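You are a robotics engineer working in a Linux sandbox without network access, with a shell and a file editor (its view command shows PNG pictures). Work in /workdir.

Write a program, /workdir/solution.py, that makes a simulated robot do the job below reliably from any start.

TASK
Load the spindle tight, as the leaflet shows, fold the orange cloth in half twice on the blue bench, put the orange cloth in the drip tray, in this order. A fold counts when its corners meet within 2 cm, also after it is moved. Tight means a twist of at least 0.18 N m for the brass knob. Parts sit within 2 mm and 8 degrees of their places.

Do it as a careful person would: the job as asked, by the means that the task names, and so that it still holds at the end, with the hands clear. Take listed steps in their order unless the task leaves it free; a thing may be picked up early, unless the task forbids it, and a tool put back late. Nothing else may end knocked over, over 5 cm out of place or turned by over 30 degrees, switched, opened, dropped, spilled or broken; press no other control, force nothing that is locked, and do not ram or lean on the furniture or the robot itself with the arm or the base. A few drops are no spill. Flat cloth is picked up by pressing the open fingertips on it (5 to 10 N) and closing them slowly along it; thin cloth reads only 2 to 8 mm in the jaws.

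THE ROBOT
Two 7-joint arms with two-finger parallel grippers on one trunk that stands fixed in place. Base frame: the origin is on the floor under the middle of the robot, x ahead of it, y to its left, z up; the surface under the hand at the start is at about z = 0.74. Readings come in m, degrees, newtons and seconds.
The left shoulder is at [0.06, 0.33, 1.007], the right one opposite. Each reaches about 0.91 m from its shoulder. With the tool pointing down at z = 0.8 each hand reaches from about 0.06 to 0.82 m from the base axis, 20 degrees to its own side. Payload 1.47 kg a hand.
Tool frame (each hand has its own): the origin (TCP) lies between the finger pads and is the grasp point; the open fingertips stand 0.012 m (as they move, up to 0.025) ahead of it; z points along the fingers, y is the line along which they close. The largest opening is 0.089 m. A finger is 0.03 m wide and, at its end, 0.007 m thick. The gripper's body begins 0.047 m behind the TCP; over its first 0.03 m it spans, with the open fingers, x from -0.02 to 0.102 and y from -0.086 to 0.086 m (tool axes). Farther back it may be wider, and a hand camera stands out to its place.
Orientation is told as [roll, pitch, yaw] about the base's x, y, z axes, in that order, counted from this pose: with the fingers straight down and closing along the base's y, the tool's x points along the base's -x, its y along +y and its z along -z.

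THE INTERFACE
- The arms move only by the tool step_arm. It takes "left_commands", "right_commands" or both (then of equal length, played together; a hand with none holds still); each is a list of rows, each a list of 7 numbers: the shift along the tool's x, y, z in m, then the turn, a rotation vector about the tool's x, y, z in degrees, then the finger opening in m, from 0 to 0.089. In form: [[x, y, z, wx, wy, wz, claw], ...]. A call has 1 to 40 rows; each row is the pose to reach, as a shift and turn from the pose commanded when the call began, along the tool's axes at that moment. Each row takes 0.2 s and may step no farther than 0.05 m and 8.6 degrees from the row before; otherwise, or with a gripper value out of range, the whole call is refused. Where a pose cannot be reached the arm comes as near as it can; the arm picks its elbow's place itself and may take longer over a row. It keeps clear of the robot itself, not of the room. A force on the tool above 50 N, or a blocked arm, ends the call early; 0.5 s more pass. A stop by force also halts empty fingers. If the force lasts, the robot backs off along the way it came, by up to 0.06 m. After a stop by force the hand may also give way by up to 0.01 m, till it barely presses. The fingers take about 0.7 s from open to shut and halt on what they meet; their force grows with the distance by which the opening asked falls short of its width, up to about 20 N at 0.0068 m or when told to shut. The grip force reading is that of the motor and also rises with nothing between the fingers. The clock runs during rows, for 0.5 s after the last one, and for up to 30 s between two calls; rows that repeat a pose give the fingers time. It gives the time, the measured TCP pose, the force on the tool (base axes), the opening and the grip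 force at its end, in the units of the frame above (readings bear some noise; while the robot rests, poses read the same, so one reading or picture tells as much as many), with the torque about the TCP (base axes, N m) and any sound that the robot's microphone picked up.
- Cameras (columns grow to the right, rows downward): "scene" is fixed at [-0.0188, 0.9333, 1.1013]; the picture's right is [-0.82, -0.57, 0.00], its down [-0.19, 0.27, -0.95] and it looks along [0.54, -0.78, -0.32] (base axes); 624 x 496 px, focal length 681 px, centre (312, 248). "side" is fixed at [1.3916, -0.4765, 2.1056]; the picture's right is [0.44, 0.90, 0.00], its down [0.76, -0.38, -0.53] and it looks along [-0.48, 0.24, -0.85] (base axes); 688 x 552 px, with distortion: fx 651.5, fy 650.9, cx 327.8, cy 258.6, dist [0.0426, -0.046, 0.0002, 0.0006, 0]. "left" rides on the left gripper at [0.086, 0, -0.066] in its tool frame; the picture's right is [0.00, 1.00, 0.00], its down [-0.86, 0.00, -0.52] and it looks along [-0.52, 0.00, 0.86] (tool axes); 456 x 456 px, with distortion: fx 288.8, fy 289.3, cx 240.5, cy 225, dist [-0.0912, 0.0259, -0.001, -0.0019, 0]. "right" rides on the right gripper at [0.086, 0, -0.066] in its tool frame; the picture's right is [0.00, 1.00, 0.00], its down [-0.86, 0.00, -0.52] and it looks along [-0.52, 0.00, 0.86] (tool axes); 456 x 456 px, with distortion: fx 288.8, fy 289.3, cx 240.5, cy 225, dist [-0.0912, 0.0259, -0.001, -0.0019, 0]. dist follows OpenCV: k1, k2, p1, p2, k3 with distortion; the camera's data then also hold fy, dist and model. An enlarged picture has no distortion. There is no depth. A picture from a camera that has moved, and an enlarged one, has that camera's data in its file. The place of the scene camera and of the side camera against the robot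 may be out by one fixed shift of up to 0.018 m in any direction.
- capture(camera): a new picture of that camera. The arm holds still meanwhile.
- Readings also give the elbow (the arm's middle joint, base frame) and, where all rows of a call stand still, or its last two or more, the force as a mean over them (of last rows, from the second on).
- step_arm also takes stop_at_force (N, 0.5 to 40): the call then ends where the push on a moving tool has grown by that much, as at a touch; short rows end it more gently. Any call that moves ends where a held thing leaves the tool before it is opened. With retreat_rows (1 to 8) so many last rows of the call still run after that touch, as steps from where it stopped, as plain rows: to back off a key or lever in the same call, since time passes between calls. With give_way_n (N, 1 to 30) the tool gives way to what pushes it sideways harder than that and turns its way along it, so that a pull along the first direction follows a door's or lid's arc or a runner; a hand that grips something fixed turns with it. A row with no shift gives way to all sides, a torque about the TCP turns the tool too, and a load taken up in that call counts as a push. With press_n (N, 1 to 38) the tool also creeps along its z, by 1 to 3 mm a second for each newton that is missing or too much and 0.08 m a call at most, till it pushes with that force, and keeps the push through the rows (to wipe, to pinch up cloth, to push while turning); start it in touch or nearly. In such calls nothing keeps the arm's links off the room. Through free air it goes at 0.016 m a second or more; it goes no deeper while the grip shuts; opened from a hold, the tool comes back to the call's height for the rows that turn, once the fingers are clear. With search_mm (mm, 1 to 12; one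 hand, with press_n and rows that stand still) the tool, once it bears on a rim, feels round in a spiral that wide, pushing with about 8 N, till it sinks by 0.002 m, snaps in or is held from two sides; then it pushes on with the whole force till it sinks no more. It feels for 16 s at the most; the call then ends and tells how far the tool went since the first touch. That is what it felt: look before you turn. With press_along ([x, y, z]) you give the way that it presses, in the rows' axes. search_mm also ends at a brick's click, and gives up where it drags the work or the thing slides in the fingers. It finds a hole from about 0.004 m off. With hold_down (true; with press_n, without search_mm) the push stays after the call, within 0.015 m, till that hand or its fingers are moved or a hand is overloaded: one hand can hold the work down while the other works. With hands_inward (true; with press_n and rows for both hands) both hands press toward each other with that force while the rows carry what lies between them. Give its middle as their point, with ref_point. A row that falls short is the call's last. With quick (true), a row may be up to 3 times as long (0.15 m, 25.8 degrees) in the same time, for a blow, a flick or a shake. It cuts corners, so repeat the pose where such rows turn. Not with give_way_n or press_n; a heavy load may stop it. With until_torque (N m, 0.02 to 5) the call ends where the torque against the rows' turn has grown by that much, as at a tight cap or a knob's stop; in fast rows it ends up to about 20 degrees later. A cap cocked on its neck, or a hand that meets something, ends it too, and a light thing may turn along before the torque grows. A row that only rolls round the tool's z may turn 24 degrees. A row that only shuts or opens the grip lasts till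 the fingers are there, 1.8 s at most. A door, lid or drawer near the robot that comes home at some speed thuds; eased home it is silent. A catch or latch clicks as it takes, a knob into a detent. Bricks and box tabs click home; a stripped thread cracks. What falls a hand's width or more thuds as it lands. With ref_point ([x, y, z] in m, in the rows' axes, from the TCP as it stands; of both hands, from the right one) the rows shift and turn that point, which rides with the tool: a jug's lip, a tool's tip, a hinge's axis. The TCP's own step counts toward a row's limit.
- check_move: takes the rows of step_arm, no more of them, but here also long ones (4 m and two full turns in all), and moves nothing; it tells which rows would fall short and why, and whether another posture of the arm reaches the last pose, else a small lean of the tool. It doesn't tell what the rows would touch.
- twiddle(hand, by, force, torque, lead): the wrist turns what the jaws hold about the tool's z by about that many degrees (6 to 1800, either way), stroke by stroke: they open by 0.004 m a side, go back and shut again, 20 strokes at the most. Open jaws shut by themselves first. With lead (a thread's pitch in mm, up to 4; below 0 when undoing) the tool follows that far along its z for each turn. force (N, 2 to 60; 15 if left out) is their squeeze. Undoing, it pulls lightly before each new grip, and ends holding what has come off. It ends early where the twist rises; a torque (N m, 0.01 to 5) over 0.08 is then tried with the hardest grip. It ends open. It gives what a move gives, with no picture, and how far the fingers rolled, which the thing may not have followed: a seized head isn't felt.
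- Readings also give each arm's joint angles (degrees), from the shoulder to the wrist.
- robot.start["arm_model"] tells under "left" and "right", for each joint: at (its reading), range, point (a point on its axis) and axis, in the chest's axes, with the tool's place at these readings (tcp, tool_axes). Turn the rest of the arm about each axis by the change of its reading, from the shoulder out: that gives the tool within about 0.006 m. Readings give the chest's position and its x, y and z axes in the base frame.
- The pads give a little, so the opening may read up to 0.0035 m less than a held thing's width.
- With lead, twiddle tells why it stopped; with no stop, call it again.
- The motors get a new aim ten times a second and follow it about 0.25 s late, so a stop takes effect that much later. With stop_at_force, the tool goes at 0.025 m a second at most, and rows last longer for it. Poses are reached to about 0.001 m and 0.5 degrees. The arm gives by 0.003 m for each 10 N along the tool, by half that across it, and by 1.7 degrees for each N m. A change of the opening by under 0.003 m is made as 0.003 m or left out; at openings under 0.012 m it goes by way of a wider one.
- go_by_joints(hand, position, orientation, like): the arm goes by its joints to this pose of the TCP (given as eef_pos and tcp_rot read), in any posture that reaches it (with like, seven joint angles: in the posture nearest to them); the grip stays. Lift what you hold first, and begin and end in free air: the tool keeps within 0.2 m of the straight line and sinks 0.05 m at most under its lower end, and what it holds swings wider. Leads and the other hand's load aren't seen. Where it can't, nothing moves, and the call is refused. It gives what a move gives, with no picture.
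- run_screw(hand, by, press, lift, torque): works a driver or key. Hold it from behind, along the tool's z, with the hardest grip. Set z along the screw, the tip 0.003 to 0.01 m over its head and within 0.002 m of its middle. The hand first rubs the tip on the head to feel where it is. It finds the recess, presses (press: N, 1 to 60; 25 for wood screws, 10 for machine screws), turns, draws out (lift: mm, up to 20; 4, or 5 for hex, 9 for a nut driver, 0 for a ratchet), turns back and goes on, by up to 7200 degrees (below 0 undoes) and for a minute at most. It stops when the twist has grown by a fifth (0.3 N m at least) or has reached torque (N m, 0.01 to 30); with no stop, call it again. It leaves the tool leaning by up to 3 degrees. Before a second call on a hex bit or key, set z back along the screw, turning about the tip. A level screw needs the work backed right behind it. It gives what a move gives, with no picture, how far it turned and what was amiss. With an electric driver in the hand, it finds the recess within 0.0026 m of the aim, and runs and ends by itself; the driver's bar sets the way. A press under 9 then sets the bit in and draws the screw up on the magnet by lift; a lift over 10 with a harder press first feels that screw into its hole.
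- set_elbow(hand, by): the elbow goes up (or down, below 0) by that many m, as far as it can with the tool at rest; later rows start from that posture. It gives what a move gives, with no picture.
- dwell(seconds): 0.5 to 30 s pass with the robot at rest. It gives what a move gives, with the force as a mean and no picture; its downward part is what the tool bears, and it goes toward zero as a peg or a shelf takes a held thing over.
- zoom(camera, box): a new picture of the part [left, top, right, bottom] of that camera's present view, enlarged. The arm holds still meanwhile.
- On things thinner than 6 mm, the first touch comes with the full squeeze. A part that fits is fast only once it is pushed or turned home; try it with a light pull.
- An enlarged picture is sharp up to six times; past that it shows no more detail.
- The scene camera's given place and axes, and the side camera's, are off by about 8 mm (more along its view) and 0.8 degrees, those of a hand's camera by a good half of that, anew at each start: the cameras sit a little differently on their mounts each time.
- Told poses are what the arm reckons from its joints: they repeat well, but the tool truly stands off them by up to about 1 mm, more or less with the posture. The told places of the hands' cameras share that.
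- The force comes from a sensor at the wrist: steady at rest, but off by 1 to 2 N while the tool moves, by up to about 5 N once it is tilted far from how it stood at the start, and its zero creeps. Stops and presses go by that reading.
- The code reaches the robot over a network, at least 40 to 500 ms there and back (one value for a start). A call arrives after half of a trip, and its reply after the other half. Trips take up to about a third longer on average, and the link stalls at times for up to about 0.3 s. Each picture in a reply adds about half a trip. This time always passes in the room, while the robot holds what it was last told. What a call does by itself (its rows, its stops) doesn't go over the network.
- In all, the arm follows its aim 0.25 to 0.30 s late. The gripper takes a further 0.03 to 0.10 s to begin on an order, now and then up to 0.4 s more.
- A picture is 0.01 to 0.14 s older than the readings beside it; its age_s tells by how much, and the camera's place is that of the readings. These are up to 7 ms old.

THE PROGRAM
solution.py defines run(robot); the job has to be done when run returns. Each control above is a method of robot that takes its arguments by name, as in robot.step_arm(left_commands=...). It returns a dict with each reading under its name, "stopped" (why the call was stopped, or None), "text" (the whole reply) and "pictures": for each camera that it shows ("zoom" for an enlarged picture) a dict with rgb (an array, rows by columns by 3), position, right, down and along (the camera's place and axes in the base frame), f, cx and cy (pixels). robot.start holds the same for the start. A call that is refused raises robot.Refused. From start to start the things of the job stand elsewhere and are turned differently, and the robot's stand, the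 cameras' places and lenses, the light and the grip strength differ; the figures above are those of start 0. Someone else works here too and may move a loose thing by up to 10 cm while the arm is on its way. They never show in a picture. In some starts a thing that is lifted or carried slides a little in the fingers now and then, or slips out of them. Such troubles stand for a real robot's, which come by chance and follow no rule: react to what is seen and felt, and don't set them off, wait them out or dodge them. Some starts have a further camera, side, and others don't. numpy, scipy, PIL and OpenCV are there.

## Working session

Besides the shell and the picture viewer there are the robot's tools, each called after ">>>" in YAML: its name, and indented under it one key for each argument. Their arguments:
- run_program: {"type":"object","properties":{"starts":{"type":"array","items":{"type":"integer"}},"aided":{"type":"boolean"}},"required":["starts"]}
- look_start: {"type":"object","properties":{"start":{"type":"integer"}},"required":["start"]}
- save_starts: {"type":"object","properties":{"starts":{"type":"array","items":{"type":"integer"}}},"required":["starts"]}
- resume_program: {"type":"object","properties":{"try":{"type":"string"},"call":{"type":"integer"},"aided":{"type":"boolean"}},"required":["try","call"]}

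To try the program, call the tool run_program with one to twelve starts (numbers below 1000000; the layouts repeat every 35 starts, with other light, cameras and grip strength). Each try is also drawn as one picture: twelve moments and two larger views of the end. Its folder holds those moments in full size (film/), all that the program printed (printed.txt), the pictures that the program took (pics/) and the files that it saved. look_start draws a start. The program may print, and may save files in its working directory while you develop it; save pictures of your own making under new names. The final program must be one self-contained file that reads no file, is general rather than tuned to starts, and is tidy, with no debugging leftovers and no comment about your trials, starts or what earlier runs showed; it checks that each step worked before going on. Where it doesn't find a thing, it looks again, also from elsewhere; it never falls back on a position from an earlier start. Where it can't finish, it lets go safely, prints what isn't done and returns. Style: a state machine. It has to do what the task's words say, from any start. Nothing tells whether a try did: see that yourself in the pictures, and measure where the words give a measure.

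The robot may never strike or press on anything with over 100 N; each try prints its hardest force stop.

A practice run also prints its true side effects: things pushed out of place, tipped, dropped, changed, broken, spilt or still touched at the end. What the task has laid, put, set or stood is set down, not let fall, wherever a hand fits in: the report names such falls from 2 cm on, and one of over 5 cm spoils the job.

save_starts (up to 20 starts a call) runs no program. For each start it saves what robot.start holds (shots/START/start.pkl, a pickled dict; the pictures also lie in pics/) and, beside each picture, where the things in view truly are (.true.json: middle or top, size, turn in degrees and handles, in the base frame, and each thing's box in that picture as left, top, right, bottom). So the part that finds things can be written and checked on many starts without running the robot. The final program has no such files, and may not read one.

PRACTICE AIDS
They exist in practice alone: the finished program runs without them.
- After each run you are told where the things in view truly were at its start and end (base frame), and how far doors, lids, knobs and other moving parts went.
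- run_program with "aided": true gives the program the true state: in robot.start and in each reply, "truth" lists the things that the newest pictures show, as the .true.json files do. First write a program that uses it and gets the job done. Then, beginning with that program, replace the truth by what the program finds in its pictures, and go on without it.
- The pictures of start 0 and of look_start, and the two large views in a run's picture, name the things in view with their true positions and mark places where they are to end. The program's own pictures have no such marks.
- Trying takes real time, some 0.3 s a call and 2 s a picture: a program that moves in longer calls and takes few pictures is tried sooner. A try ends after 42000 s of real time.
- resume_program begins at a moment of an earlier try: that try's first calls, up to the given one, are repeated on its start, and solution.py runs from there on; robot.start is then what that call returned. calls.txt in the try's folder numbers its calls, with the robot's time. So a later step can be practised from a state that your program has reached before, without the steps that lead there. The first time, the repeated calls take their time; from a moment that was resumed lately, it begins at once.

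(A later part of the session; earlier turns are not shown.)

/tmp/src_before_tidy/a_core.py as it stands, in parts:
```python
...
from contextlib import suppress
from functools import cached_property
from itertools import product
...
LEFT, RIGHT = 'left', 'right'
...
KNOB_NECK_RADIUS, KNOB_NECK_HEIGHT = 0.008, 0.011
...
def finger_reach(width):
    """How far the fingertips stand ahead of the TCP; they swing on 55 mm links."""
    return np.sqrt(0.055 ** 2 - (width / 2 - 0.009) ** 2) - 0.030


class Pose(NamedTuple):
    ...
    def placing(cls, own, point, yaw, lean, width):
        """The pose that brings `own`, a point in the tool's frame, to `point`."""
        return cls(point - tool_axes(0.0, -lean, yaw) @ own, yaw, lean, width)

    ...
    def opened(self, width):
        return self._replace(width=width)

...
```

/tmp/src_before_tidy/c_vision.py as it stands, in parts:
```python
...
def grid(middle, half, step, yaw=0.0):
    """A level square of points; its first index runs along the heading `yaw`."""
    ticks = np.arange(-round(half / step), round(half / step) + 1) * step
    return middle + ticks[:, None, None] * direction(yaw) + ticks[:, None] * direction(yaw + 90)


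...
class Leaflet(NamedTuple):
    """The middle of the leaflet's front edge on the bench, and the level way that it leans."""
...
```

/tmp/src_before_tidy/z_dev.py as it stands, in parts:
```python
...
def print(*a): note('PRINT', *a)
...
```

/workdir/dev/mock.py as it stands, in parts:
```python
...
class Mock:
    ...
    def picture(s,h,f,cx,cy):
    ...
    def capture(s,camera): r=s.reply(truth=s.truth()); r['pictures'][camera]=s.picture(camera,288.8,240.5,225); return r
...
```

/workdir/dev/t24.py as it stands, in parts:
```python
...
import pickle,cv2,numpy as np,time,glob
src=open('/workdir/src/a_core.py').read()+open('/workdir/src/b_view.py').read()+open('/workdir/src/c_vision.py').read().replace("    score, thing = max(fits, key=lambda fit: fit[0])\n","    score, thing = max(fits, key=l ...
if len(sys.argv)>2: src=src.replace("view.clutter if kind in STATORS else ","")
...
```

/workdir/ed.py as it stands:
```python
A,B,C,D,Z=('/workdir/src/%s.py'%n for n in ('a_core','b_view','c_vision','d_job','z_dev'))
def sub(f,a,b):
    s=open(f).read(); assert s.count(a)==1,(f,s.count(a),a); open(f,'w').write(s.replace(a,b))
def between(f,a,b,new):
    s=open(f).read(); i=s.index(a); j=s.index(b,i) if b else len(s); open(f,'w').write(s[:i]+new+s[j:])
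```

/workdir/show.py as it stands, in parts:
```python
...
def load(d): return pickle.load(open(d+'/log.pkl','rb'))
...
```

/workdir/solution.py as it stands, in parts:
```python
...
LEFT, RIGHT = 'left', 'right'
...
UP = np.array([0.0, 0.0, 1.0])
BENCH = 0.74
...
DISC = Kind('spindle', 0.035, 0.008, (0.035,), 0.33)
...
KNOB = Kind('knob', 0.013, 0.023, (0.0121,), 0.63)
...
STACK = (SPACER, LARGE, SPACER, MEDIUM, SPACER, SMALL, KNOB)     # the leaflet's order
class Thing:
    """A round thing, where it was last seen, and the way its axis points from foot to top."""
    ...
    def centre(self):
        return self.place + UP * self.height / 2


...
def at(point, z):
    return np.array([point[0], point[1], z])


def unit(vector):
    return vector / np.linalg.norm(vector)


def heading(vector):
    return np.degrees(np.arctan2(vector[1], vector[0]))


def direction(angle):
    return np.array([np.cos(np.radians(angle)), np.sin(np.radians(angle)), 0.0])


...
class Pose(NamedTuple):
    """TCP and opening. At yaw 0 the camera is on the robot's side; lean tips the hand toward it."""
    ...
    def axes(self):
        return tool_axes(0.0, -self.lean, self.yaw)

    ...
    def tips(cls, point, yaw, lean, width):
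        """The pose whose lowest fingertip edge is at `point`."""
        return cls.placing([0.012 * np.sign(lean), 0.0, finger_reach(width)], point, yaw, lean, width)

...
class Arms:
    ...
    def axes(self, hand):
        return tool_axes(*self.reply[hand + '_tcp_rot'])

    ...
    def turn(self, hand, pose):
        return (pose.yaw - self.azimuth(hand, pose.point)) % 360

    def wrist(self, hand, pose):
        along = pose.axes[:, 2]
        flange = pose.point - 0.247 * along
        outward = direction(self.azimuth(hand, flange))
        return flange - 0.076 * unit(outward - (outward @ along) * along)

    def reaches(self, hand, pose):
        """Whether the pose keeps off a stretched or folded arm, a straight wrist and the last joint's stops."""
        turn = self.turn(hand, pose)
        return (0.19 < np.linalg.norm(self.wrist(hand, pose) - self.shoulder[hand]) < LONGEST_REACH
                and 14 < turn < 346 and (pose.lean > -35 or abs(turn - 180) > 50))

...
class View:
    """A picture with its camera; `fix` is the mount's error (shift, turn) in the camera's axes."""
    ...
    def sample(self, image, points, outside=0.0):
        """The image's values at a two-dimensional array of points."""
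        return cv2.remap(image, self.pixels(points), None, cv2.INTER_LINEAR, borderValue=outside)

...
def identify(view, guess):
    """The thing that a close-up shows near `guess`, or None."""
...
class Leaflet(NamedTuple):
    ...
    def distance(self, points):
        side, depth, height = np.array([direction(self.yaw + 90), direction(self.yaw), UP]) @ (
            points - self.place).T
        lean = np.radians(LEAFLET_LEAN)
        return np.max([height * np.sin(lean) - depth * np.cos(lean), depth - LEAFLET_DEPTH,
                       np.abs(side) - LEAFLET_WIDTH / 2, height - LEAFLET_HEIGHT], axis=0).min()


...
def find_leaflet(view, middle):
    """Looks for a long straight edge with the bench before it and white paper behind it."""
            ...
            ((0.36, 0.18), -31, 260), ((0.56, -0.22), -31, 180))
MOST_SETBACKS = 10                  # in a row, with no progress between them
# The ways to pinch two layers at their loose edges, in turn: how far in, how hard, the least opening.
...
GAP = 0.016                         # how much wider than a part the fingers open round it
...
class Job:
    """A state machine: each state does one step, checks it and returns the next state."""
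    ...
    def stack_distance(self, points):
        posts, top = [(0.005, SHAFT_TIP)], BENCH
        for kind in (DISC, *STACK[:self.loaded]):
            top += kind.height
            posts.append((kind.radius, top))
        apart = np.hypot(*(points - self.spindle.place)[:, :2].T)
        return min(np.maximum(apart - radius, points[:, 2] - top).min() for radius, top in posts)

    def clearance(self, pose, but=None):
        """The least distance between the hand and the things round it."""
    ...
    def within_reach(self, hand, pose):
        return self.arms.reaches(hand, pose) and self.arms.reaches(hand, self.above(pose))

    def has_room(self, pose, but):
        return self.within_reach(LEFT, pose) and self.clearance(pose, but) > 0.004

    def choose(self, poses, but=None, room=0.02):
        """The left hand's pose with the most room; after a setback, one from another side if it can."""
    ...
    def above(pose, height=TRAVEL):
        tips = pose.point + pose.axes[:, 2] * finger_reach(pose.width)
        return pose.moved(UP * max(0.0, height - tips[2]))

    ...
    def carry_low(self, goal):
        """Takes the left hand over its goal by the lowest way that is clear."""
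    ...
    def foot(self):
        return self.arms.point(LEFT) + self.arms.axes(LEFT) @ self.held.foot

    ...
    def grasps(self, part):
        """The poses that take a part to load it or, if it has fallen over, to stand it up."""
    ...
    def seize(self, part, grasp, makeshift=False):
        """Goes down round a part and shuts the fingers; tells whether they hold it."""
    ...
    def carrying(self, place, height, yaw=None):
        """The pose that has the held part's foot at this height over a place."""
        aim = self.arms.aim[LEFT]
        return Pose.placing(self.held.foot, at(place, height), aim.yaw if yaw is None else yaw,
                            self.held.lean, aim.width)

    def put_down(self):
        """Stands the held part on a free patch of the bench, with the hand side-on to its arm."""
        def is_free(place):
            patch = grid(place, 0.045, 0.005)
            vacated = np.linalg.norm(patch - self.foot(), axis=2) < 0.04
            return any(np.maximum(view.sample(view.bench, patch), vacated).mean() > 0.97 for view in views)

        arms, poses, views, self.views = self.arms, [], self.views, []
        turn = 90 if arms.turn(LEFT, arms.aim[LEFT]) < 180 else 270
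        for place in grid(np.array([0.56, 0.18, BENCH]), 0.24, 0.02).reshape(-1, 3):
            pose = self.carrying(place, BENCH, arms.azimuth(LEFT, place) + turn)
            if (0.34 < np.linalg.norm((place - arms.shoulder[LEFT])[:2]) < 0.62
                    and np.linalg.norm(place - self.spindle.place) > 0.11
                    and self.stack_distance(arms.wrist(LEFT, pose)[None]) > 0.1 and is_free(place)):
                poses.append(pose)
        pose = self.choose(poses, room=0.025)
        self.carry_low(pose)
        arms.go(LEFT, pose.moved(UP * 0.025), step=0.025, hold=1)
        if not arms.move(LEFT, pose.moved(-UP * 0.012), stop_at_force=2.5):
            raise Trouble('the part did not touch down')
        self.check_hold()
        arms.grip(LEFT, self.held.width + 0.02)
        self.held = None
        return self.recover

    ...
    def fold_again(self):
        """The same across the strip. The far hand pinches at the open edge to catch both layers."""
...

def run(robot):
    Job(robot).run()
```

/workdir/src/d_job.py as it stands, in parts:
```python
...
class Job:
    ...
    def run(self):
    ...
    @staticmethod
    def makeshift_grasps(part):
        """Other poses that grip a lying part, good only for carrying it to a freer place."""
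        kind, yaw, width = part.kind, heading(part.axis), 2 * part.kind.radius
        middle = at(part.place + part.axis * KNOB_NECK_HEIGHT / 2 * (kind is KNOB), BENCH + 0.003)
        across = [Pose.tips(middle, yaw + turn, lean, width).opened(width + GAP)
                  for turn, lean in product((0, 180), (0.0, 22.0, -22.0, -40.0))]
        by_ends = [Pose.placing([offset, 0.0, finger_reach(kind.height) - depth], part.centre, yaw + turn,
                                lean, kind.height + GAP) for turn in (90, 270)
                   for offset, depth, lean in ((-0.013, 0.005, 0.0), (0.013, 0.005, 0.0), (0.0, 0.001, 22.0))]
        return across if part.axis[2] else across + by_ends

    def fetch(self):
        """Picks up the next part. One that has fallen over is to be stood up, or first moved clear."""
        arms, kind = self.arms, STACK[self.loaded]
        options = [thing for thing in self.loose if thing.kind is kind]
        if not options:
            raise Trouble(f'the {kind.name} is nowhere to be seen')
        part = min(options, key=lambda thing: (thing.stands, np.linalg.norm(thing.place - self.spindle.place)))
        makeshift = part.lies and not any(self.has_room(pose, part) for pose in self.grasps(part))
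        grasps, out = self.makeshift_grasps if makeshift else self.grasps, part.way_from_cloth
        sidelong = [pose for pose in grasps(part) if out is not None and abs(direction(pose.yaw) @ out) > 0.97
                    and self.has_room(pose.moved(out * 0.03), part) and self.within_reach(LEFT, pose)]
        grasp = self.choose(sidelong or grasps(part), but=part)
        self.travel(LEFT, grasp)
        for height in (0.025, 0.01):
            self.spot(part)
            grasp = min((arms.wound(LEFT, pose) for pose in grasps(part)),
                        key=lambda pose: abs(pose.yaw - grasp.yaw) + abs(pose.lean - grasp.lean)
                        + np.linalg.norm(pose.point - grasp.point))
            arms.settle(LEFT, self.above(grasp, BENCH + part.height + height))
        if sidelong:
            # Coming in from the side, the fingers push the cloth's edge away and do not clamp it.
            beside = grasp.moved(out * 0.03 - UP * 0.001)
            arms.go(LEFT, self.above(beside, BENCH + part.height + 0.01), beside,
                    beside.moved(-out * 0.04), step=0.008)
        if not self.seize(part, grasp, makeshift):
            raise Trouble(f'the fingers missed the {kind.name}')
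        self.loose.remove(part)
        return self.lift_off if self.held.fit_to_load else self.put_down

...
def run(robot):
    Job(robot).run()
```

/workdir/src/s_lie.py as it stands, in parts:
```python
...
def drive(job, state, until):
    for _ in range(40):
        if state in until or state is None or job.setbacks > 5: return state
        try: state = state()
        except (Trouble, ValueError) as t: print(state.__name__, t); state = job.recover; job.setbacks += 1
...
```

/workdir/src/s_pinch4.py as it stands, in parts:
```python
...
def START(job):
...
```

```bash
cd /workdir && python3 - <<'E'
import cv2,numpy as np,glob,json
r='runs/080_start343'
calls=[l.split() for l in open(f'{r}/calls.txt') if l[0].isdigit()]
shots=[c for c in calls if c[3] in('capture','zoom')]; files=[f for f in sorted(glob.glob(f'{r}/pics/*.png')) if '/000_' not in f]
M={int(c[0]):f for c,f in zip(shots,files)}
ims=[]
for n in (197,220,242,265,288,308,329,352,375,397,420):
    im=cv2.resize(cv2.imread(M[n]),(240,240),interpolation=cv2.INTER_AREA); p=json.load(open(M[n][:-4]+'.json'))
    cv2.putText(im,f"{n} {np.round(p['position'],2)}",(3,14),0,0.45,(255,255,255),1); ims.append(im)
ims.append(ims[0]*0)
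cv2.imwrite('v.png',np.vstack([np.hstack(ims[i:i+4]) for i in range(0,12,4)]))
E
sed -n '/^def find_lying/,/^def way_from/p' src/c_vision.py | head -90
```

```text
def find_lying(view, kinds, guess, reach=0.012, axis=None):
    """The thing of one of these kinds that lies near `guess`, roughly along `axis` if given, or None."""
    step, fits = 0.0004, []
    for kind in kinds:
        if axis is None:
            ways = product(range(0, 360 if kind is KNOB else 180, 5), {0.0, KNOB_SLOPE * (kind is KNOB)})
        else:
            ways = product(heading(axis) + np.arange(-15, 16, 5), [KNOB_SLOPE * (axis[2] > 0)])
        middle, half = at(guess, BENCH + kind.radius), 1.7 * kind.radius + 0.004
        points = grid(middle, half, step)
        solid = view.sample(view.clutter if kind in STATORS else np.minimum(view.clutter, 1 - view.bluish),
                            grid(middle, half + reach, step), 0.5)
        for yaw, slope in ways:
            way = unit(direction(yaw) + UP * slope)
            mask = silhouette(view, Thing(kind, guess, way), points, step)
            inner = mask - cv2.erode(mask, None, iterations=4)
            outer = cv2.dilate(mask, None, iterations=4) - mask
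            weights = (mask / mask.sum() + inner / inner.sum()) / 2 - outer / outer.sum()
            score = cv2.matchTemplate(solid, weights.astype(np.float32), cv2.TM_CCORR)
            shift = (np.array(peak(score)) - (len(score) - 1) / 2) * step
            fits.append((score.max(), Thing(kind, guess + at(shift, 0), way)))
    score, thing = max(fits, key=lambda fit: fit[0])
    return thing if score > (0.6 if axis is None else 0.5) else None


def identify(view, guess):
    """The thing that a close-up shows near `guess`, or None."""
    points, fits = grid(guess, 0.055, 0.0006), []
    for kind in KINDS:
        score = footprints(view, kind, points, 0.0006)
        score[np.linalg.norm(points - guess, axis=2) > 0.012] = 0
        fits.append((score.max(), kind, points[peak(score)]))
    for score, kind, place in sorted(fits, key=lambda fit: -fit[0]):
        thing = find_standing(view, kind, place, 0.005) if score > 0.35 else None
        if thing:
            return thing
    return find_lying(view, set(STACK), guess)


def way_from_cloth(view, thing):
```

View /workdir/v.png

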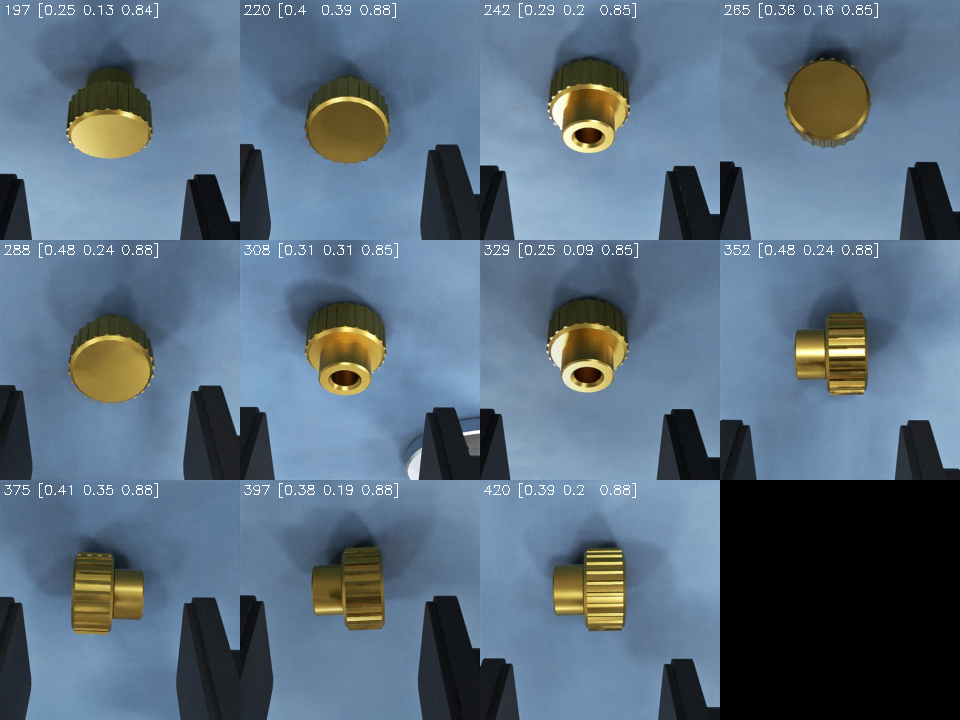

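```bash
cd /workdir && cat > /tmp/k343.py <<'E'
import cv2,numpy as np,glob,json,pickle,types
G={'__name__':'s'}; exec(open('solution.py').read(),G); globals().update({k:v for k,v in G.items() if not k.startswith('__')})
r='runs/080_start343'
calls=[l.split() for l in open(f'{r}/calls.txt') if l[0].isdigit()]
shots=[c for c in calls if c[3] in('capture','zoom')]; files=[f for f in sorted(glob.glob(f'{r}/pics/*.png')) if '/000_' not in f]
M={int(c[0]):f for c,f in zip(shots,files)}
def pic(f):
    p=json.load(open(f[:-4]+'.json')); p['rgb']=cv2.imread(f)[...,::-1].copy(); return p
def ground(v,z):
    h,w=v.picture['rgb'].shape[:2]; r=v.axes@[*((np.array([w/2,h/2])-v.middle)/v.focal),1]; return at(v.centre+r*(z-v.centre[2])/r[2],BENCH)
st=pickle.load(open(sorted(glob.glob('shots/*/start.pkl'))[0],'rb'))
job=Job(types.SimpleNamespace(start=st)); job.spindle=Thing(DISC,[0.468,0.161]); job.loaded=6
job.leaflet=find_leaflet(View(pic(M[345]),np.zeros(6)),np.array([0.68,0.23,BENCH]))
print(job.arms.shoulder)
for n in (259,262,265,346,349,352,369,372,375,391,394,397,414,417,420):
    v=View(pic(M[n]),np.zeros(6)); t=identify(v,ground(v,BENCH+.01)); job.loose=[t]
    P=job.grasps(t)[0]
    print(n,t.kind.name,t.place.round(3),round(heading(t.axis)),round(t.axis[2],2),'turn',round(job.arms.turn(LEFT,P)),'reach',job.arms.reaches(LEFT,P),job.arms.reaches(LEFT,job.above(P)),'wrist',np.linalg.norm(job.arms.wrist(LEFT,P)-job.arms.shoulder[LEFT]).round(3),'clear',round(job.clearance(P,t),4))
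E
python3 /tmp/k343.py
```

```text
{'left': array([0.0599, 0.3299, 1.0069]), 'right': array([ 0.0599, -0.3301,  1.0069])}
259 spindle [0.473 0.168 0.74 ] 0 1.0 turn 21 reach True True wrist 0.368 clear -0.0177
262 knob [0.401 0.264 0.74 ] -110 0.41 turn 83 reach True True wrist 0.268 clear 0.0078
265 knob [0.401 0.264 0.74 ] -115 0.41 turn 78 reach True True wrist 0.261 clear 0.0084
346 spindle [0.474 0.168 0.74 ] 0 1.0 turn 21 reach True True wrist 0.368 clear -0.0178
349 knob [0.413 0.261 0.74 ] -105 0.0 turn 88 reach True True wrist 0.289 clear -0.009
352 knob [0.411 0.261 0.74 ] -105 0.0 turn 88 reach True True wrist 0.288 clear -0.0083
369 spindle [0.473 0.168 0.74 ] 0 1.0 turn 21 reach True True wrist 0.368 clear -0.0175
372 knob [0.394 0.254 0.74 ] 170 0.0 turn 3 reach False False wrist 0.181 clear 0.0601
375 knob [0.394 0.252 0.74 ] 170 0.0 turn 3 reach False False wrist 0.182 clear 0.0593
391 spindle [0.474 0.168 0.74 ] 0 1.0 turn 21 reach True True wrist 0.368 clear -0.0179
394 knob [0.409 0.279 0.74 ] 165 0.0 turn 353 reach False False wrist 0.192 clear 0.0698
397 knob [0.408 0.28  0.74 ] 165 0.0 turn 353 reach False False wrist 0.191 clear 0.0706
414 spindle [0.474 0.168 0.74 ] 0 1.0 turn 21 reach True True wrist 0.368 clear -0.018
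417 knob [0.403 0.273 0.74 ] 170 0.0 turn 359 reach False False wrist 0.187 clear 0.0655
420 knob [0.403 0.274 0.74 ] 170 0.0 turn 359 reach False False wrist 0.186 clear 0.0662
```

```bash
cd /workdir && python3 - <<'E'
from ed import *
sub(D,'''MOST_SETBACKS = 10  ''','''MOST_SETBACKS = 24  ''')
sub(D,'''    def put_down(self):
        """Stands the held part on a free patch of the bench, with the hand side-on to its arm."""
        def is_free(place):
            patch = grid(place, 0.045, 0.005)
            vacated = np.linalg.norm(patch - self.foot(), axis=2) < 0.04
            return any(np.maximum(view.sample(view.bench, patch), vacated).mean() > 0.97 for view in views)

        arms, poses, views, self.views = self.arms, [], self.views, []
        turn = 90 if arms.turn(LEFT, arms.aim[LEFT]) < 180 else 270
        for place in grid(np.array([0.56, 0.18, BENCH]), 0.24, 0.02).reshape(-1, 3):
            pose = self.carrying(place, BENCH, arms.azimuth(LEFT, place) + turn)
            if (0.34 < np.linalg.norm((place - arms.shoulder[LEFT])[:2]) < 0.62
                    and np.linalg.norm(place - self.spindle.place) > 0.11
                    and self.stack_distance(arms.wrist(LEFT, pose)[None]) > 0.1 and is_free(place)):
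                poses.append(pose)
        pose = self.choose(poses, room=0.025)
        self.carry_low(pose)
''','''    def resting_pose(self, views):
        """Where to put the held part down: on a free patch, side-on to the arm, with room to take it again."""
        def is_free(place):
            patch = grid(place, 0.045, 0.005)
            vacated = np.linalg.norm(patch - self.foot(), axis=2) < 0.04
            return any(np.maximum(view.sample(view.bench, patch), vacated).mean() > 0.97 for view in views)

        arms, across, poses, roomy = self.arms, 2 * self.held.kind.radius, [], []
        by_ends = self.held.width < across - 0.001
        turn = 180 if by_ends else 90 if arms.turn(LEFT, arms.aim[LEFT]) < 180 else 270
        for place in grid(np.array([0.56, 0.18, BENCH]), 0.24, 0.02).reshape(-1, 3):
            azimuth = arms.azimuth(LEFT, place)
            pose = self.carrying(place, BENCH, azimuth + turn)
            if (0.34 < np.linalg.norm((place - arms.shoulder[LEFT])[:2]) < 0.62
                    and np.linalg.norm(place - self.spindle.place) > 0.11
                    and self.stack_distance(arms.wrist(LEFT, pose)[None]) > 0.1 and is_free(place)):
                poses.append(pose)
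                again = [Pose.tips(place, azimuth + side, 22.0, across + GAP) for side in (90, 270)]
                if all(self.has_room(grasp, margin=0.015) for grasp in (pose, *again)):
                    roomy.append(pose)
        return self.choose(roomy or poses, room=0.025)

    def put_down(self):
        arms, views, self.views = self.arms, self.views, []
        pose = self.resting_pose(views)
        self.carry_low(pose)
''')
sub(D,'''    def has_room(self, pose, but):
        return self.within_reach(LEFT, pose) and self.clearance(pose, but) > 0.004
''','''    def has_room(self, pose, but=None, margin=0.004):
        return self.within_reach(LEFT, pose) and self.clearance(pose, but) > margin
''')
E
./fin; cat > /tmp/loop.py <<'E'
import cv2,numpy as np,glob,json,pickle,types,sys,time,collections
G={'__name__':'s'}; exec(open('solution.py').read(),G); globals().update({k:v for k,v in G.items() if not k.startswith('__')})
print(len(glob.glob('shots/*/start.pkl')))
import re
L={}
for f in glob.glob('shots/*/pics/*side.true.json')+glob.glob('shots/*/pics/*scene.true.json'):
    T=json.load(open(f)); T=T if isinstance(T,list) else T.get('things',T)
    L.setdefault(int(f.split('/')[1])%35,{}).update({t['name']:t for t in T})
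print(len(L), next(iter(L.values())).get('leaflet'), Leaflet._fields if hasattr(Leaflet,'_fields') else '')
E
python3 /tmp/loop.py; grep -n "class Leaflet" -A22 src/c_vision.py; cat mall
```

```text
9df43081f4f37920c6ce20f251f3f6ce  solution.py
1472 solution.py
40
35 {'name': 'leaflet', 'centre': [0.791, 0.192, 0.873], 'size': [0.42, 0.193, 0.265], 'yaw': -90.0, 'tilt': 0, 'foot_top_z': [0.74, 1.005], 'box': [0, 69, 219, 343]} ('place', 'yaw')
164:class Leaflet(NamedTuple):
165-    """The middle of the leaflet's front edge on the bench, and the level way that it leans."""
166-    place: np.ndarray
167-    yaw: float
168-
169-    def distance(self, points):
170-        side, depth, height = np.array([direction(self.yaw + 90), direction(self.yaw), UP]) @ (
171-            points - self.place).T
172-        lean = np.radians(LEAFLET_LEAN)
173-        return np.max([height * np.sin(lean) - depth * np.cos(lean), depth - LEAFLET_DEPTH,
174-                       np.abs(side) - LEAFLET_WIDTH / 2, height - LEAFLET_HEIGHT], axis=0).min()
175-
176-
177-def best_turned(score_of, middle, half, step, yaws):
178-    """The score, place and yaw of the highest peak of `score_of` over turned grids."""
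179-    fits = []
180-    for yaw in yaws:
181-        points = grid(middle, half, step, yaw)
182-        score = score_of(points)
183-        fits.append((score.max(), points[peak(score)], yaw))
184-    return max(fits, key=lambda fit: fit[0])
185-
186-
#!/bin/bash
# mall [events]: the mock on all layouts
cd /workdir; export OMP_NUM_THREADS=1 OPENBLAS_NUM_THREADS=1
one() { n=$1; shift; MOCKDIR=/tmp/mock$n python3 dev/mock.py $n "$@" >/tmp/mock_$n.out 2>&1; echo "$n $(grep -c put_down /tmp/mock$n/dbg.txt)p $(grep '^plan' /tmp/mock$n/dbg.txt | tail -1 | sed "s/plan \['\(.\)[^]]*\]/\1/") $(grep 'PRINT\|rror\|Traceback' /tmp/mock$n/dbg.txt | sed 's/PRINT The spindle is loaded.*/OK/; s/PRINT //' | uniq -c | sed 's/^ *1 //; s/^ *//' | tr '\n' ';' | cut -c1-200)"; }
export -f one; seq 0 34 | xargs -P2 -I{} bash -c "one {} $*" | sort -n | tr '\n' '|'
```

```bash
cd /workdir && cat > /tmp/loop.py <<'E'
import numpy as np,glob,json,pickle,types,sys,time,collections
G={'__name__':'s'}; exec(open('solution.py').read(),G); globals().update({k:v for k,v in G.items() if not k.startswith('__')})
L={}
for f in glob.glob('shots/*/pics/*.true.json'):
    T=json.load(open(f)); T=T if isinstance(T,list) else T.get('things',T)
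    L.setdefault(int(f.split('/')[1])%35,{}).update({t['name']:t for t in T})
st=pickle.load(open(sorted(glob.glob('shots/*/start.pkl'))[0],'rb')); rng=np.random.default_rng(int(sys.argv[1])); R=collections.Counter(); tmax=0
for n,T in sorted(L.items()):
  lf=T['leaflet']; yaw=lf['yaw']+90; c=T['orange cloth']; cc=np.array(c['centre'])
  class V:
    bench=None
    def sample(s,_,p): return ((np.abs(p-cc)[...,:2].max(-1)>0.165)&(p[...,0]>0.2)&(p[...,1]<0.5)).astype(float)
  for trial in range(8):
    job=Job(types.SimpleNamespace(start=st)); arms=job.arms; job.spindle=Thing(DISC,T['dipping spindle']['centre']); job.loaded=[6,6,6,6,6,4,2,0][trial]; kind=STACK[job.loaded]
    job.leaflet=Leaflet(at(lf['centre'],BENCH)-direction(yaw)*0.0965,yaw); src=at(T['brass knob']['centre'],BENCH); sp=job.spindle.place
    while True:
        p=src+(sp-src)*rng.uniform(0,1)+at(rng.normal(0,0.04,2),0)
        if np.linalg.norm(p-sp)>0.035+kind.radius and job.leaflet.distance(p[None]+UP*.01)>0.015: break
    part=Thing(kind,p,-UP if trial<2 else direction(rng.uniform(0,360))); hist=[]; res='loop'
    for cycle in range(6):
        job.loose=[part]; job.held=None; job.setbacks=cycle+1
        try:
            makeshift=part.lies and not any(job.has_room(q,part) for q in job.grasps(part))
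            g=job.choose((job.makeshift_grasps if makeshift else job.grasps)(part),but=part); arms.aim[LEFT]=g; hist.append(('s' if part.stands else 'm' if makeshift else 'l' if part.lies else 'u'))
            arms.point=lambda h:g.point; arms.axes=lambda h:g.axes; arms.move=lambda *a,**k:None; arms.grip=lambda *a:None; job.grips=lambda w:True
            job.seize(part,g,makeshift); job.loose=[]
            if job.held.fit_to_load: res='ok'; break
            t=time.time(); q=job.resting_pose([V()]); tmax=max(tmax,time.time()-t); a=q.axes@g.axes.T@part.axis
            a=UP*(1 if kind is not KNOB else np.sign(a[2])) if abs(a[2])>0.8 else unit(at(a,0))
            a=Rotation.from_euler('z',rng.normal(0,6),degrees=True).apply(a)
            part=Thing(kind,q.point+q.axes@job.held.foot+at(rng.normal(0,0.006,2),0),a)
        except Trouble as e: res=str(e); break
    R[kind.name,''.join(hist),res]+=1
    if res!='ok': print(n,kind.name,hist,res,(part.place-sp).round(3),round(heading(part.axis)),round(job.leaflet.distance(part.centre[None]),3))
print(sorted(R.items()),round(tmax,1))
E
export OMP_NUM_THREADS=1 OPENBLAS_NUM_THREADS=1; time (python3 /tmp/loop.py 0 > /tmp/l0.txt 2>&1 & python3 /tmp/loop.py 1 > /tmp/l1.txt 2>&1; wait); cat /tmp/l0.txt /tmp/l1.txt | cut -c1-700
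```

```text
5 spacer [] there is no room for the hand [ 0.049 -0.029  0.   ] 167 0.029
8 knob [] there is no room for the hand [-0.071 -0.032  0.   ] 67 0.409
8 spacer [] there is no room for the hand [-0.023 -0.056  0.   ] 165 0.364
Traceback (most recent call last):
  File "/tmp/loop.py", line 9, in <module>
    lf=T['leaflet']; yaw=lf['yaw']+90; c=T['orange cloth']; cc=np.array(c['centre'])
       ~^^^^^^^^^^^
KeyError: 'leaflet'
8 spacer [] there is no room for the hand [-0.059 -0.026  0.   ] 125 0.398
10 spacer [] there is no room for the hand [0.046 0.014 0.   ] -10 0.174
10 spacer [] there is no room for the hand [ 0.03  -0.037  0.   ] -65 0.189
12 knob [] there is no room for the hand [-0.048  0.031  0.   ] -115 0.125
Traceback (most recent call last):
  File "/tmp/loop.py", line 9, in <module>
    lf=T['leaflet']; yaw=lf['yaw']+90; c=T['orange cloth']; cc=np.array(c['centre'])
       ~^^^^^^^^^^^
KeyError: 'leaflet'
real	0m53.763s
user	1m46.060s
sys	0m0.108s
```

```bash
cd /workdir && sed -i "s/lf=T\['leaflet'\];/lf=T.get('leaflet',dict(yaw=-90,centre=[T['blue bench']['centre'][0]+0.19,0.2,0]));/" /tmp/loop.py && sed -i "s/    if res!='ok': print.*/    if res!='ok': print(n,kind.name,''.join(hist),res[:12],round(1000*np.linalg.norm(part.place-sp)),job.loaded,round(job.leaflet.distance(part.centre[None]),2),end=' | ')/" /tmp/loop.py; export OMP_NUM_THREADS=1 OPENBLAS_NUM_THREADS=1; time (python3 /tmp/loop.py 0 > /tmp/l0.txt 2>&1 & python3 /tmp/loop.py 1 > /tmp/l1.txt 2>&1; wait); cat /tmp/l0.txt /tmp/l1.txt | cut -c1-1200
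```

```text
Traceback (most recent call last):
  File "/tmp/loop.py", line 9, in <module>
    lf=T.get('leaflet',dict(yaw=-90,centre=[T['blue bench']['centre'][0]+0.19,0.2,0])); yaw=lf['yaw']+90; c=T['orange cloth']; cc=np.array(c['centre'])
                                            ~~~~~~~~~~~~~~~^^^^^^^^^^
KeyError: 'centre'
Traceback (most recent call last):
  File "/tmp/loop.py", line 9, in <module>
    lf=T.get('leaflet',dict(yaw=-90,centre=[T['blue bench']['centre'][0]+0.19,0.2,0])); yaw=lf['yaw']+90; c=T['orange cloth']; cc=np.array(c['centre'])
                                            ~~~~~~~~~~~~~~~^^^^^^^^^^
KeyError: 'centre'
real	0m0.391s
user	0m0.623s
sys	0m0.095s
```

```bash
cd /workdir && sed -i "s/T\['blue bench'\]\['centre'\]\[0\]+0.19/T['blue bench']['top'][0]+0.19/" /tmp/loop.py; export OMP_NUM_THREADS=1 OPENBLAS_NUM_THREADS=1; time (python3 /tmp/loop.py 0 > /tmp/l0.txt 2>&1 & python3 /tmp/loop.py 1 > /tmp/l1.txt 2>&1; wait); cat /tmp/l0.txt /tmp/l1.txt | cut -c1-1300
```

```text
5 spacer  there is no  57 2 0.03 | 8 knob  there is no  78 6 0.41 | 8 spacer  there is no  61 0 0.36 | 14 spacer  there is no  53 4 0.02 | 15 spacer  there is no  46 2 0.09 | 20 spacer  there is no  46 4 0.08 | 22 knob  there is no  57 6 0.13 | 22 spacer  there is no  106 2 0.02 | 25 knob  there is no  60 6 0.31 | 25 knob  there is no  83 6 0.37 | 27 knob  there is no  60 6 0.12 | [(('knob', '', 'there is no room for the hand'), 5), (('knob', 'ls', 'ok'), 55), (('knob', 'mls', 'ok'), 45), (('knob', 'uls', 'ok'), 70), (('spacer', '', 'there is no room for the hand'), 6), (('spacer', 'ls', 'ok'), 82), (('spacer', 'mls', 'ok'), 17)] 0.6
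8 spacer  there is no  65 4 0.4 | 10 spacer  there is no  48 4 0.17 | 10 spacer  there is no  48 2 0.19 | 12 knob  there is no  57 6 0.12 | 15 spacer  there is no  48 2 0.15 | 17 knob  there is no  55 6 0.15 | 22 knob  there is no  91 6 0.03 | 25 knob  there is no  72 6 0.36 | 25 knob  there is no  64 6 0.36 | 25 spacer  there is no  102 4 0.37 | 27 knob  there is no  54 6 0.09 | 29 spacer  there is no  48 2 0.22 | 33 spacer  there is no  63 4 0.04 | [(('knob', '', 'there is no room for the hand'), 6), (('knob', 'ls', 'ok'), 57), (('knob', 'mls', 'ok'), 40), (('knob', 'mmls', 'ok'), 4), (('knob', 'uls', 'ok'), 68), (('spacer', '', 'there is no room for the hand'), 7), (('spacer', 'ls', 'ok'), 75), (('spacer', 'mls', 'ok'), 23)] 0.6
real	2m12.432s
user	4m19.719s
sys	0m0.067s
```

```bash
cd /workdir && python3 - <<'E'
s=open('/tmp/loop.py').read(); a=s.index("    part=Thing(kind,p,-UP")
s=s[:a].replace("range(8)","range(40)").replace("[trial]","[trial%8]")+'''    part=Thing(kind,p,direction(rng.uniform(0,360))); job.loose=[part]; R['all']+=1
    ok=lambda P:any(job.has_room(q,part,0.0) for q in P)
    if ok(job.grasps(part)) or ok(job.makeshift_grasps(part)): continue
    R['stuck']+=1; y=heading(part.axis); w=2*kind.radius; mid=at(part.place+part.axis*KNOB_NECK_HEIGHT/2*(kind is KNOB),BENCH+.003)
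    ac=lambda S,Ls:[Pose.tips(mid,y+t+s,l,w).opened(w+GAP) for t in (0,180) for s in S for l in Ls]
    en=lambda S,Ls:[Pose.tips(at(part.place,BENCH+.003),y+t+s,l,kind.height).opened(kind.height+GAP) for t in (90,270) for s in S for l in Ls]
    sk=lambda S:[q for s in S for q in job.makeshift_grasps(Thing(kind,p,direction(y+s)))]
    for name,P in (('skew20',sk((-20,20))),('skew15',sk((-15,15))),('ends-22',en((0,),(-22,))),('ends+-40',en((0,),(-22,40,-40))),('across40',ac((0,),(40,))),('leans',en((0,),(-22,40,-40))+ac((0,),(40,))),('leans+skew',en((0,-20,20),(22,-22,40,-40))+ac((0,-20,20),(40,))+sk((-20,20)))): R[name]+=ok(P)
print(dict(R))
'''
open('/tmp/loop2.py','w').write(s)
E
export OMP_NUM_THREADS=1 OPENBLAS_NUM_THREADS=1; python3 /tmp/loop2.py 0
```

```text
{'all': 1400, 'stuck': 43, 'skew20': 27, 'skew15': 24, 'ends-22': 1, 'ends+-40': 8, 'across40': 0, 'leans': 8, 'leans+skew': 31}
```

```bash
cd /workdir && python3 - <<'E'
from ed import *
sub(D,'''    def makeshift_grasps(part):
        """Other poses that grip a lying part, good only for carrying it to a freer place."""
        kind, yaw, width = part.kind, heading(part.axis), 2 * part.kind.radius
        middle = at(part.place + part.axis * KNOB_NECK_HEIGHT / 2 * (kind is KNOB), BENCH + 0.003)
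        across = [Pose.tips(middle, yaw + turn, lean, width).opened(width + GAP)
                  for turn, lean in product((0, 180), (0.0, 22.0, -22.0, -40.0))]
        by_ends = [Pose.placing([offset, 0.0, finger_reach(kind.height) - depth], part.centre, yaw + turn,
                                lean, kind.height + GAP) for turn in (90, 270)
                   for offset, depth, lean in ((-0.013, 0.005, 0.0), (0.013, 0.005, 0.0), (0.0, 0.001, 22.0))]
        return across if part.axis[2] else across + by_ends
''','''    def makeshift_grasps(part, skews):
        """Other poses that grip a lying part, good only for carrying it to a freer place."""
        kind, width = part.kind, 2 * part.kind.radius
        yaws = [heading(part.axis) + turn + skew for turn, skew in product((0, 180), skews)]
        middle = at(part.place + part.axis * KNOB_NECK_HEIGHT / 2 * (kind is KNOB), BENCH + 0.003)
        across = [Pose.tips(middle, yaw, lean, width).opened(width + GAP)
                  for yaw, lean in product(yaws, (0.0, 22.0, -22.0, -40.0))]
        by_ends = [Pose.placing([offset, 0.0, finger_reach(kind.height) - depth], part.centre, yaw + 90,
                                lean, kind.height + GAP) for yaw in yaws
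                   for offset, depth, lean in ((-0.013, 0.005, 0.0), (0.013, 0.005, 0.0), (0.0, 0.001, 22.0))]
        return across if part.axis[2] else across + by_ends

    def way_to_take(self, part):
        """The best way of grasping that there is room for, as a function that gives a part's poses."""
        way = self.grasps
        for skews in ((0,), (0, -15, 15)):
            if part.lies and not any(self.has_room(pose, part) for pose in way(part)):
                way = partial(self.makeshift_grasps, skews=skews)
        return way
''')
sub(D,'''        makeshift = part.lies and not any(self.has_room(pose, part) for pose in self.grasps(part))
        grasps, out = self.makeshift_grasps if makeshift else self.grasps, part.way_from_cloth
''','''        grasps, out = self.way_to_take(part), part.way_from_cloth
''')
sub(D,'''        if not self.seize(part, grasp, makeshift):''','''        if not self.seize(part, grasp, makeshift=grasps != self.grasps):''')
sub('src/a_core.py','from functools import cached_property','from functools import cached_property, partial')
s=open('/tmp/loop.py').read()
s=s.replace("makeshift=part.lies and not any(job.has_room(q,part) for q in job.grasps(part))","way=job.way_to_take(part); makeshift=way!=job.grasps").replace("(job.makeshift_grasps if makeshift else job.grasps)(part)","way(part)")
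open('/tmp/loop.py','w').write(s)
E
./fin; export OMP_NUM_THREADS=1 OPENBLAS_NUM_THREADS=1; (python3 /tmp/loop.py 0 > /tmp/l0.txt 2>&1 & python3 /tmp/loop.py 1 > /tmp/l1.txt 2>&1; wait); cat /tmp/l0.txt /tmp/l1.txt | cut -c1-900; cat src/s_lie.py
```

```text
dfe42079ca617c54737fcbd5e9edb3b4  solution.py
1480 solution.py
8 knob  there is no  78 6 0.41 | 14 spacer  there is no  53 4 0.02 | 15 spacer  there is no  46 2 0.09 | 20 spacer  there is no  48 0 0.07 | 21 knob  there is no  55 6 0.13 | 25 knob  there is no  59 6 0.35 | 25 knob  there is no  54 6 0.34 | 25 knob  there is no  83 6 0.37 | 25 spacer  there is no  61 0 0.33 | 27 knob  there is no  55 6 0.07 | [(('knob', '', 'there is no room for the hand'), 6), (('knob', 'ls', 'ok'), 51), (('knob', 'mls', 'ok'), 48), (('knob', 'mmls', 'ok'), 2), (('knob', 'uls', 'ok'), 68), (('spacer', '', 'there is no room for the hand'), 4), (('spacer', 'ls', 'ok'), 81), (('spacer', 'mls', 'ok'), 20)] 0.5
8 spacer  there is no  65 4 0.4 | 10 spacer  there is no  48 4 0.17 | 15 spacer  there is no  48 2 0.15 | 22 knob  there is no  91 6 0.03 | 25 knob  there is no  72 6 0.36 | 25 knob  there is no  64 6 0.36 | 25 spacer  there is no  102 4 0.37 | 27 spacer  there is no  47 0 0.08 | [(('knob', '', 'there is no room for the hand'), 3), (('knob', 'ls', 'ok'), 59), (('knob', 'mls', 'ok'), 42), (('knob', 'mmls', 'ok'), 3), (('knob', 'uls', 'ok'), 68), (('spacer', '', 'there is no room for the hand'), 5), (('spacer', 'ls', 'ok'), 76), (('spacer', 'mls', 'ok'), 24)] 0.5
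FIX_ = [-0.002299934664649778, 0.002779699669819126, 0.0011038729349827378, -0.0005515346292707634, -0.008236379077191436, 0.002746177946089451]
def drive(job, state, until):
    for _ in range(40):
        if state in until or state is None or job.setbacks > 5: return state
        try: state = state()
        except (Trouble, ValueError) as t: print(state.__name__, t); state = job.recover; job.setbacks += 1
def START(job):
    global STACK
    arms = job.arms
    if arms.reply['time_s'] > 0:
        arms.robot.start['pictures'] = dict(arms.robot.capture(camera=LEFT)['pictures'], **arms.robot.capture(camera=RIGHT)['pictures']); job.calibrated = True; job.loaded = 6; job.eyes.fix[LEFT] = np.array(FIX_); job.spindle = Thing(DISC, [0.4647, 0.1604])
        job.wake = job.recover; job.run(); return
    drive(job, job.wake, [job.fetch, job.feel_stack]); k = int(arms.robot.start['left_joint angles'][0] * 10) % 3
    plans = ([(KNOB, 0.0), (KNOB, 22.0), (SPACER, 22.0)], [(KNOB, 22.0), (KNOB, 'flip'), (SMALL, 22.0)], [(SPACER, 22.0), (KNOB, 0.0), (LARGE, 22.0)])[k]
    for kind, how in plans:
        note('==', kind.name, how); S = list(STACK); S.remove(kind); STACK = (kind, *S); job.setbacks = 0
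        job.leans = lambda part: [22.0 if how else 0.0]
        if drive(job, job.fetch, [job.lift_off, job.put_down]) not in (job.lift_off, job.put_down): return
        del job.leans
        job.held = job.held._replace(lean=RAISING_LEAN, fit_to_load=False)
        drive(job, job.put_down, [job.fetch, job.feel_stack])
        if how == 'flip' and job.loose and [t for t in job.loose if t.kind is KNOB and t.lies]:
            job.grasps = lambda part: [Pose.placing([-0.007, 0.0, finger_reach(0.026) - 0.005], part.centre + part.axis * 0.0055, heading(part.axis), 18.0, 0.026 + GAP)]
            drive(job, job.fetch, [job.put_down]); del job.grasps
            drive(job, job.put_down, [job.fetch, job.feel_stack])
        note('== recover')
        for _ in range(4):
            if all(t.stands for t in job.loose): break
            drive(job, drive(job, job.fetch, [job.recover]), [job.fetch, job.feel_stack])
        if len(job.loose) < 7: note('== lost'); return
        note('== stands', all(t.stands for t in job.loose), len(job.loose))
```

```bash
cd /workdir && python3 - <<'E'
import sys
s=open('dev/gen_res2.py').read(); s=s[:s.index("    z=max(k")]+"    FIX=fix.tolist()\n"; sys.argv=['x','080_start343']; G={}; exec(s,G); print(G['FIX'])
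open('src/s_knob.py','w').write(f'''def START(job):
    arms = job.arms
    arms.robot.start['pictures'] = dict(arms.robot.capture(camera=LEFT)['pictures'], **arms.robot.capture(camera=RIGHT)['pictures'])
    job.calibrated = True; job.loaded = 6; job.eyes.fix[LEFT] = np.array({G['FIX']}); job.spindle = Thing(DISC, [0.468, 0.161])
    job.wake = job.recover; job.run()
''')
E
./bld a_core b_view c_vision d_job z_dev s_knob; sed -n 341,347p runs/080_start343/calls.txt
```

```text
[0.0027640615496056153, 0.0014643636951995889, 0.0019373450585414762, -0.004184206830462244, 0.006148953918420094, -0.0020143187737919634]
341 441.6 s step_arm
342 442.5 s set_elbow
343 444.3 s step_arm
344 448.1 s step_arm
345 448.2 s capture
346 449.0 s zoom
347 449.2 s zoom
```

>>> resume_program:
  try: "080_start343"
  call: 343
  aided: true

```text
start 343: the program ran to its end; ended at 859 s after 169 calls; force stops 0; side effects: none; picture: runs/081_start343/film.png
truly, at the start (base frame, m): dipping spindle middle [0.468, 0.16, 0.795], turned -137.0 degrees; white spacer middle [0.455, 0.373, 0.747], turned -92.0 degrees; large stator middle [0.364, 0.342, 0.75], turned -133.0 degrees; white spacer middle [0.392, 0.241, 0.747], turned 40.0 degrees; medium stator middle [0.563, 0.316, 0.748], turned -68.0 degrees; white spacer middle [0.253, 0.128, 0.747], turned 50.0 degrees; small stator middle [0.566, 0.452, 0.747], turned -155.0 degrees; brass knob middle [0.27, 0.24, 0.751], turned -23.0 degrees; orange cloth middle [0.426, -0.094, 0.741], its own corners [[0.264, 0.036, 0.741], [0.291, -0.252, 0.741], [0.588, -0.224, 0.741], [0.558, 0.058, 0.741]], 100% lying open; blue bench top [0.55, -0.05, 0.74], turned -90.0 degrees; drip tray top [0.461, -0.418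, 0.744], turned -124.0 degrees; leaflet middle [0.719, 0.276, 0.873], turned -87.0 degrees
truly, at the end (base frame, m): dipping spindle middle [0.472, 0.166, 0.795], turned -138.0 degrees; white spacer middle [0.472, 0.166, 0.789], turned 73.0 degrees; large stator middle [0.472, 0.166, 0.772], turned -133.0 degrees; white spacer middle [0.472, 0.166, 0.755], turned 39.0 degrees; medium stator middle [0.472, 0.166, 0.804], turned -71.0 degrees; white spacer middle [0.472, 0.166, 0.82], turned 51.0 degrees; small stator middle [0.472, 0.166, 0.834], turned -165.0 degrees; brass knob middle [0.472, 0.166, 0.853], turned -148.0 degrees; orange cloth middle [0.462, -0.418, 0.748], its own corners [[0.558, -0.392, 0.748], [0.555, -0.392, 0.747], [0.554, -0.399, 0.745], [0.555, -0.393, 0.75]], 27% lying open; blue bench top [0.55, -0.05, 0.74], turned -90.0 degrees; drip tray top [0.461, -0.418, 0.744], turned -124.0 degrees; drip tray middle [0.461, -0.418, 0.75], turned -124.0 degrees
```

```bash
cd /workdir; cut -c1-150 runs/081_start343/dbg.txt | grep -v '^\[.*survey\|^\[.*recover' | head -50; grep -n 'step_arm l' runs/081_start343/trace.txt | awk -F'] ' '{print}' | grep -B3 -A1 'held thing\|left the' | cut -c1-170 | head -20
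```

```text
seen 1 views 1 missing [] maxerr 3 [('knob', array([0.41 , 0.258]), array([-0.26, -0.97,  0.  ]), 90)]
[12] fetch 454.2
[21] put_down 465.6
seen 1 views 1 missing [] maxerr 3 [('knob', array([0.417, 0.279]), array([-0.17, -0.98,  0.  ]), 90)]
[35] fetch 481.9
  spot err 37 knob [1.0, 2.2]
  spot err 40 knob [1.0, 2.6]
[44] put_down 494.8
seen 1 views 1 missing [] maxerr 3 
[58] fetch 514.0
[69] hold_base 530.8
  spot err 72 spindle [2.2, 1.8]
  held err [0.6, -0.1, -3.1] 0
  spot err 76 spindle [1.9, 1.7]
  held err [0.7, -0.1, -3.6] 0
[79] start_knob 551.8
  spot err 82 spindle [2.3, 1.8]
  held err [0.3, 0.6, -3.6] 0
[92] screw_down 575.3
  twiddle 1000 0.1 1000.0  2
  twiddle 1000 0.1 613.0 rose to the torque asked for 21
  twiddle 120 0.21 1.0 rose to the torque asked for 88
  twiddle 120 0.3 12.0 rose to the torque asked for 79
knob top 0.0
[111] inspect_cloth 740.3
cloth [ 0.428 -0.093] yaw 4 size [300.5, 294.3] own [[-154, 141], [-149, -149], [149, -143], [140, 141]] near 289 far 415
[113] fold_once 744.3
pinch [0.0029, 0.0024]
[130] inspect_cloth 779.4
cloth [ 0.459 -0.091] yaw 5 size [150.7, 298.8] own [[67, 150], [68, -148], [70, -147], [68, 142]] near 8 far 298
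[132] fold_again 782.2
plan ['left', 'right'] 0.0 6
pinch [0.0035, 0.0056]
[150] inspect_cloth 821.5
cloth [ 0.456 -0.063] yaw 6 size [151.4, 152.4] own [[69, 74], [65, 69], [67, 62], [66, 70]] near 8 far 12
[152] stow 826.3
tray [ 0.467 -0.416] -33.0 err [5.7, 1.8] 1
pinch [0.0051]
[167] inspect_tray 856.4
cloth [ 0.462 -0.415] yaw -30 size [147.6, 147.4] own [[71, 68], [68, 67], [71, 60], [69, 66]] near 7 far 9
tray [ 0.464 -0.415] -33.0 err [3.2, 3.4] 1
in tray 0.0788
PRINT The spindle is loaded tight and the folded cloth lies in the drip tray.
seats [] spot errs [2.1, 2.9] time 858.8 pics 31
```

```bash
cd /workdir && python3 - <<'E'
import glob,re,numpy as np
R=[]
for f in sorted(glob.glob('runs/0[4-6]*/dbg.txt')):
    T=open(f).read(); src=open(f.replace('dbg.txt','solution.py')).read()
    m=re.search(r'size \[([\d.]+), ([\d.]+)\] own (\[\[.*?\]\]) near.*\n\[\d+\] fold_again.*\nplan \[.(\w).*\npinch \[([\d.]+), ([\d.]+)\]',T)
    if not m or 'START' in src.split('def run(robot):')[-2][-10:] : continue
    if 'def START' in src: continue
    C=np.array(eval(m[3])); L=float(m[1]); ins=re.search(r'INSETS = \(([\d.]+)',src)
    i=float(ins[1])*1000 if ins else np.nan
    b,t=C[:2,0].mean(),C[2:,0].mean(); x=L/2-i
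    R.append((float(m[6])*1000,f.split('/')[1],m[4],i,round(b-x,1),round(t-x,1),L,float(m[5])*1000))
R.sort()
for r in R[:9]: print(r)
A=np.array([(r[0],r[4],r[5]) for r in R if r[0]>3.8 and r[3]==r[3]]); print(len(R),len(A),np.percentile(A[:,1],[0,10,50,90,100]),np.percentile(A[:,2]-A[:,1],[0,10,50,90,100]))
E
```

```text
(1.7, '040_start0', 'l', nan, np.float64(nan), np.float64(nan), 155.8, 3.6)
(2.3, '050_start1', 'l', nan, np.float64(nan), np.float64(nan), 150.0, 3.6)
(2.4, '040_start21', 'l', nan, np.float64(nan), np.float64(nan), 149.5, 3.6)
(3.0, '050_start7', 'l', nan, np.float64(nan), np.float64(nan), 150.1, 3.4)
(3.2, '050_start15', 'l', nan, np.float64(nan), np.float64(nan), 150.5, 4.7)
(3.3, '055_start61', 'l', nan, np.float64(nan), np.float64(nan), 150.4, 3.7)
(4.0, '050_start8', 'l', nan, np.float64(nan), np.float64(nan), 150.1, 4.4)
(4.3, '056_start74', 'l', nan, np.float64(nan), np.float64(nan), 150.3, 4.0)
(4.6, '056_start85', 'l', nan, np.float64(nan), np.float64(nan), 150.6, 3.5)
50 12 [ 5.9   7.05  8.5   9.72 10.2 ] [-0.5   0.55  1.5   2.45  4.5 ]
```

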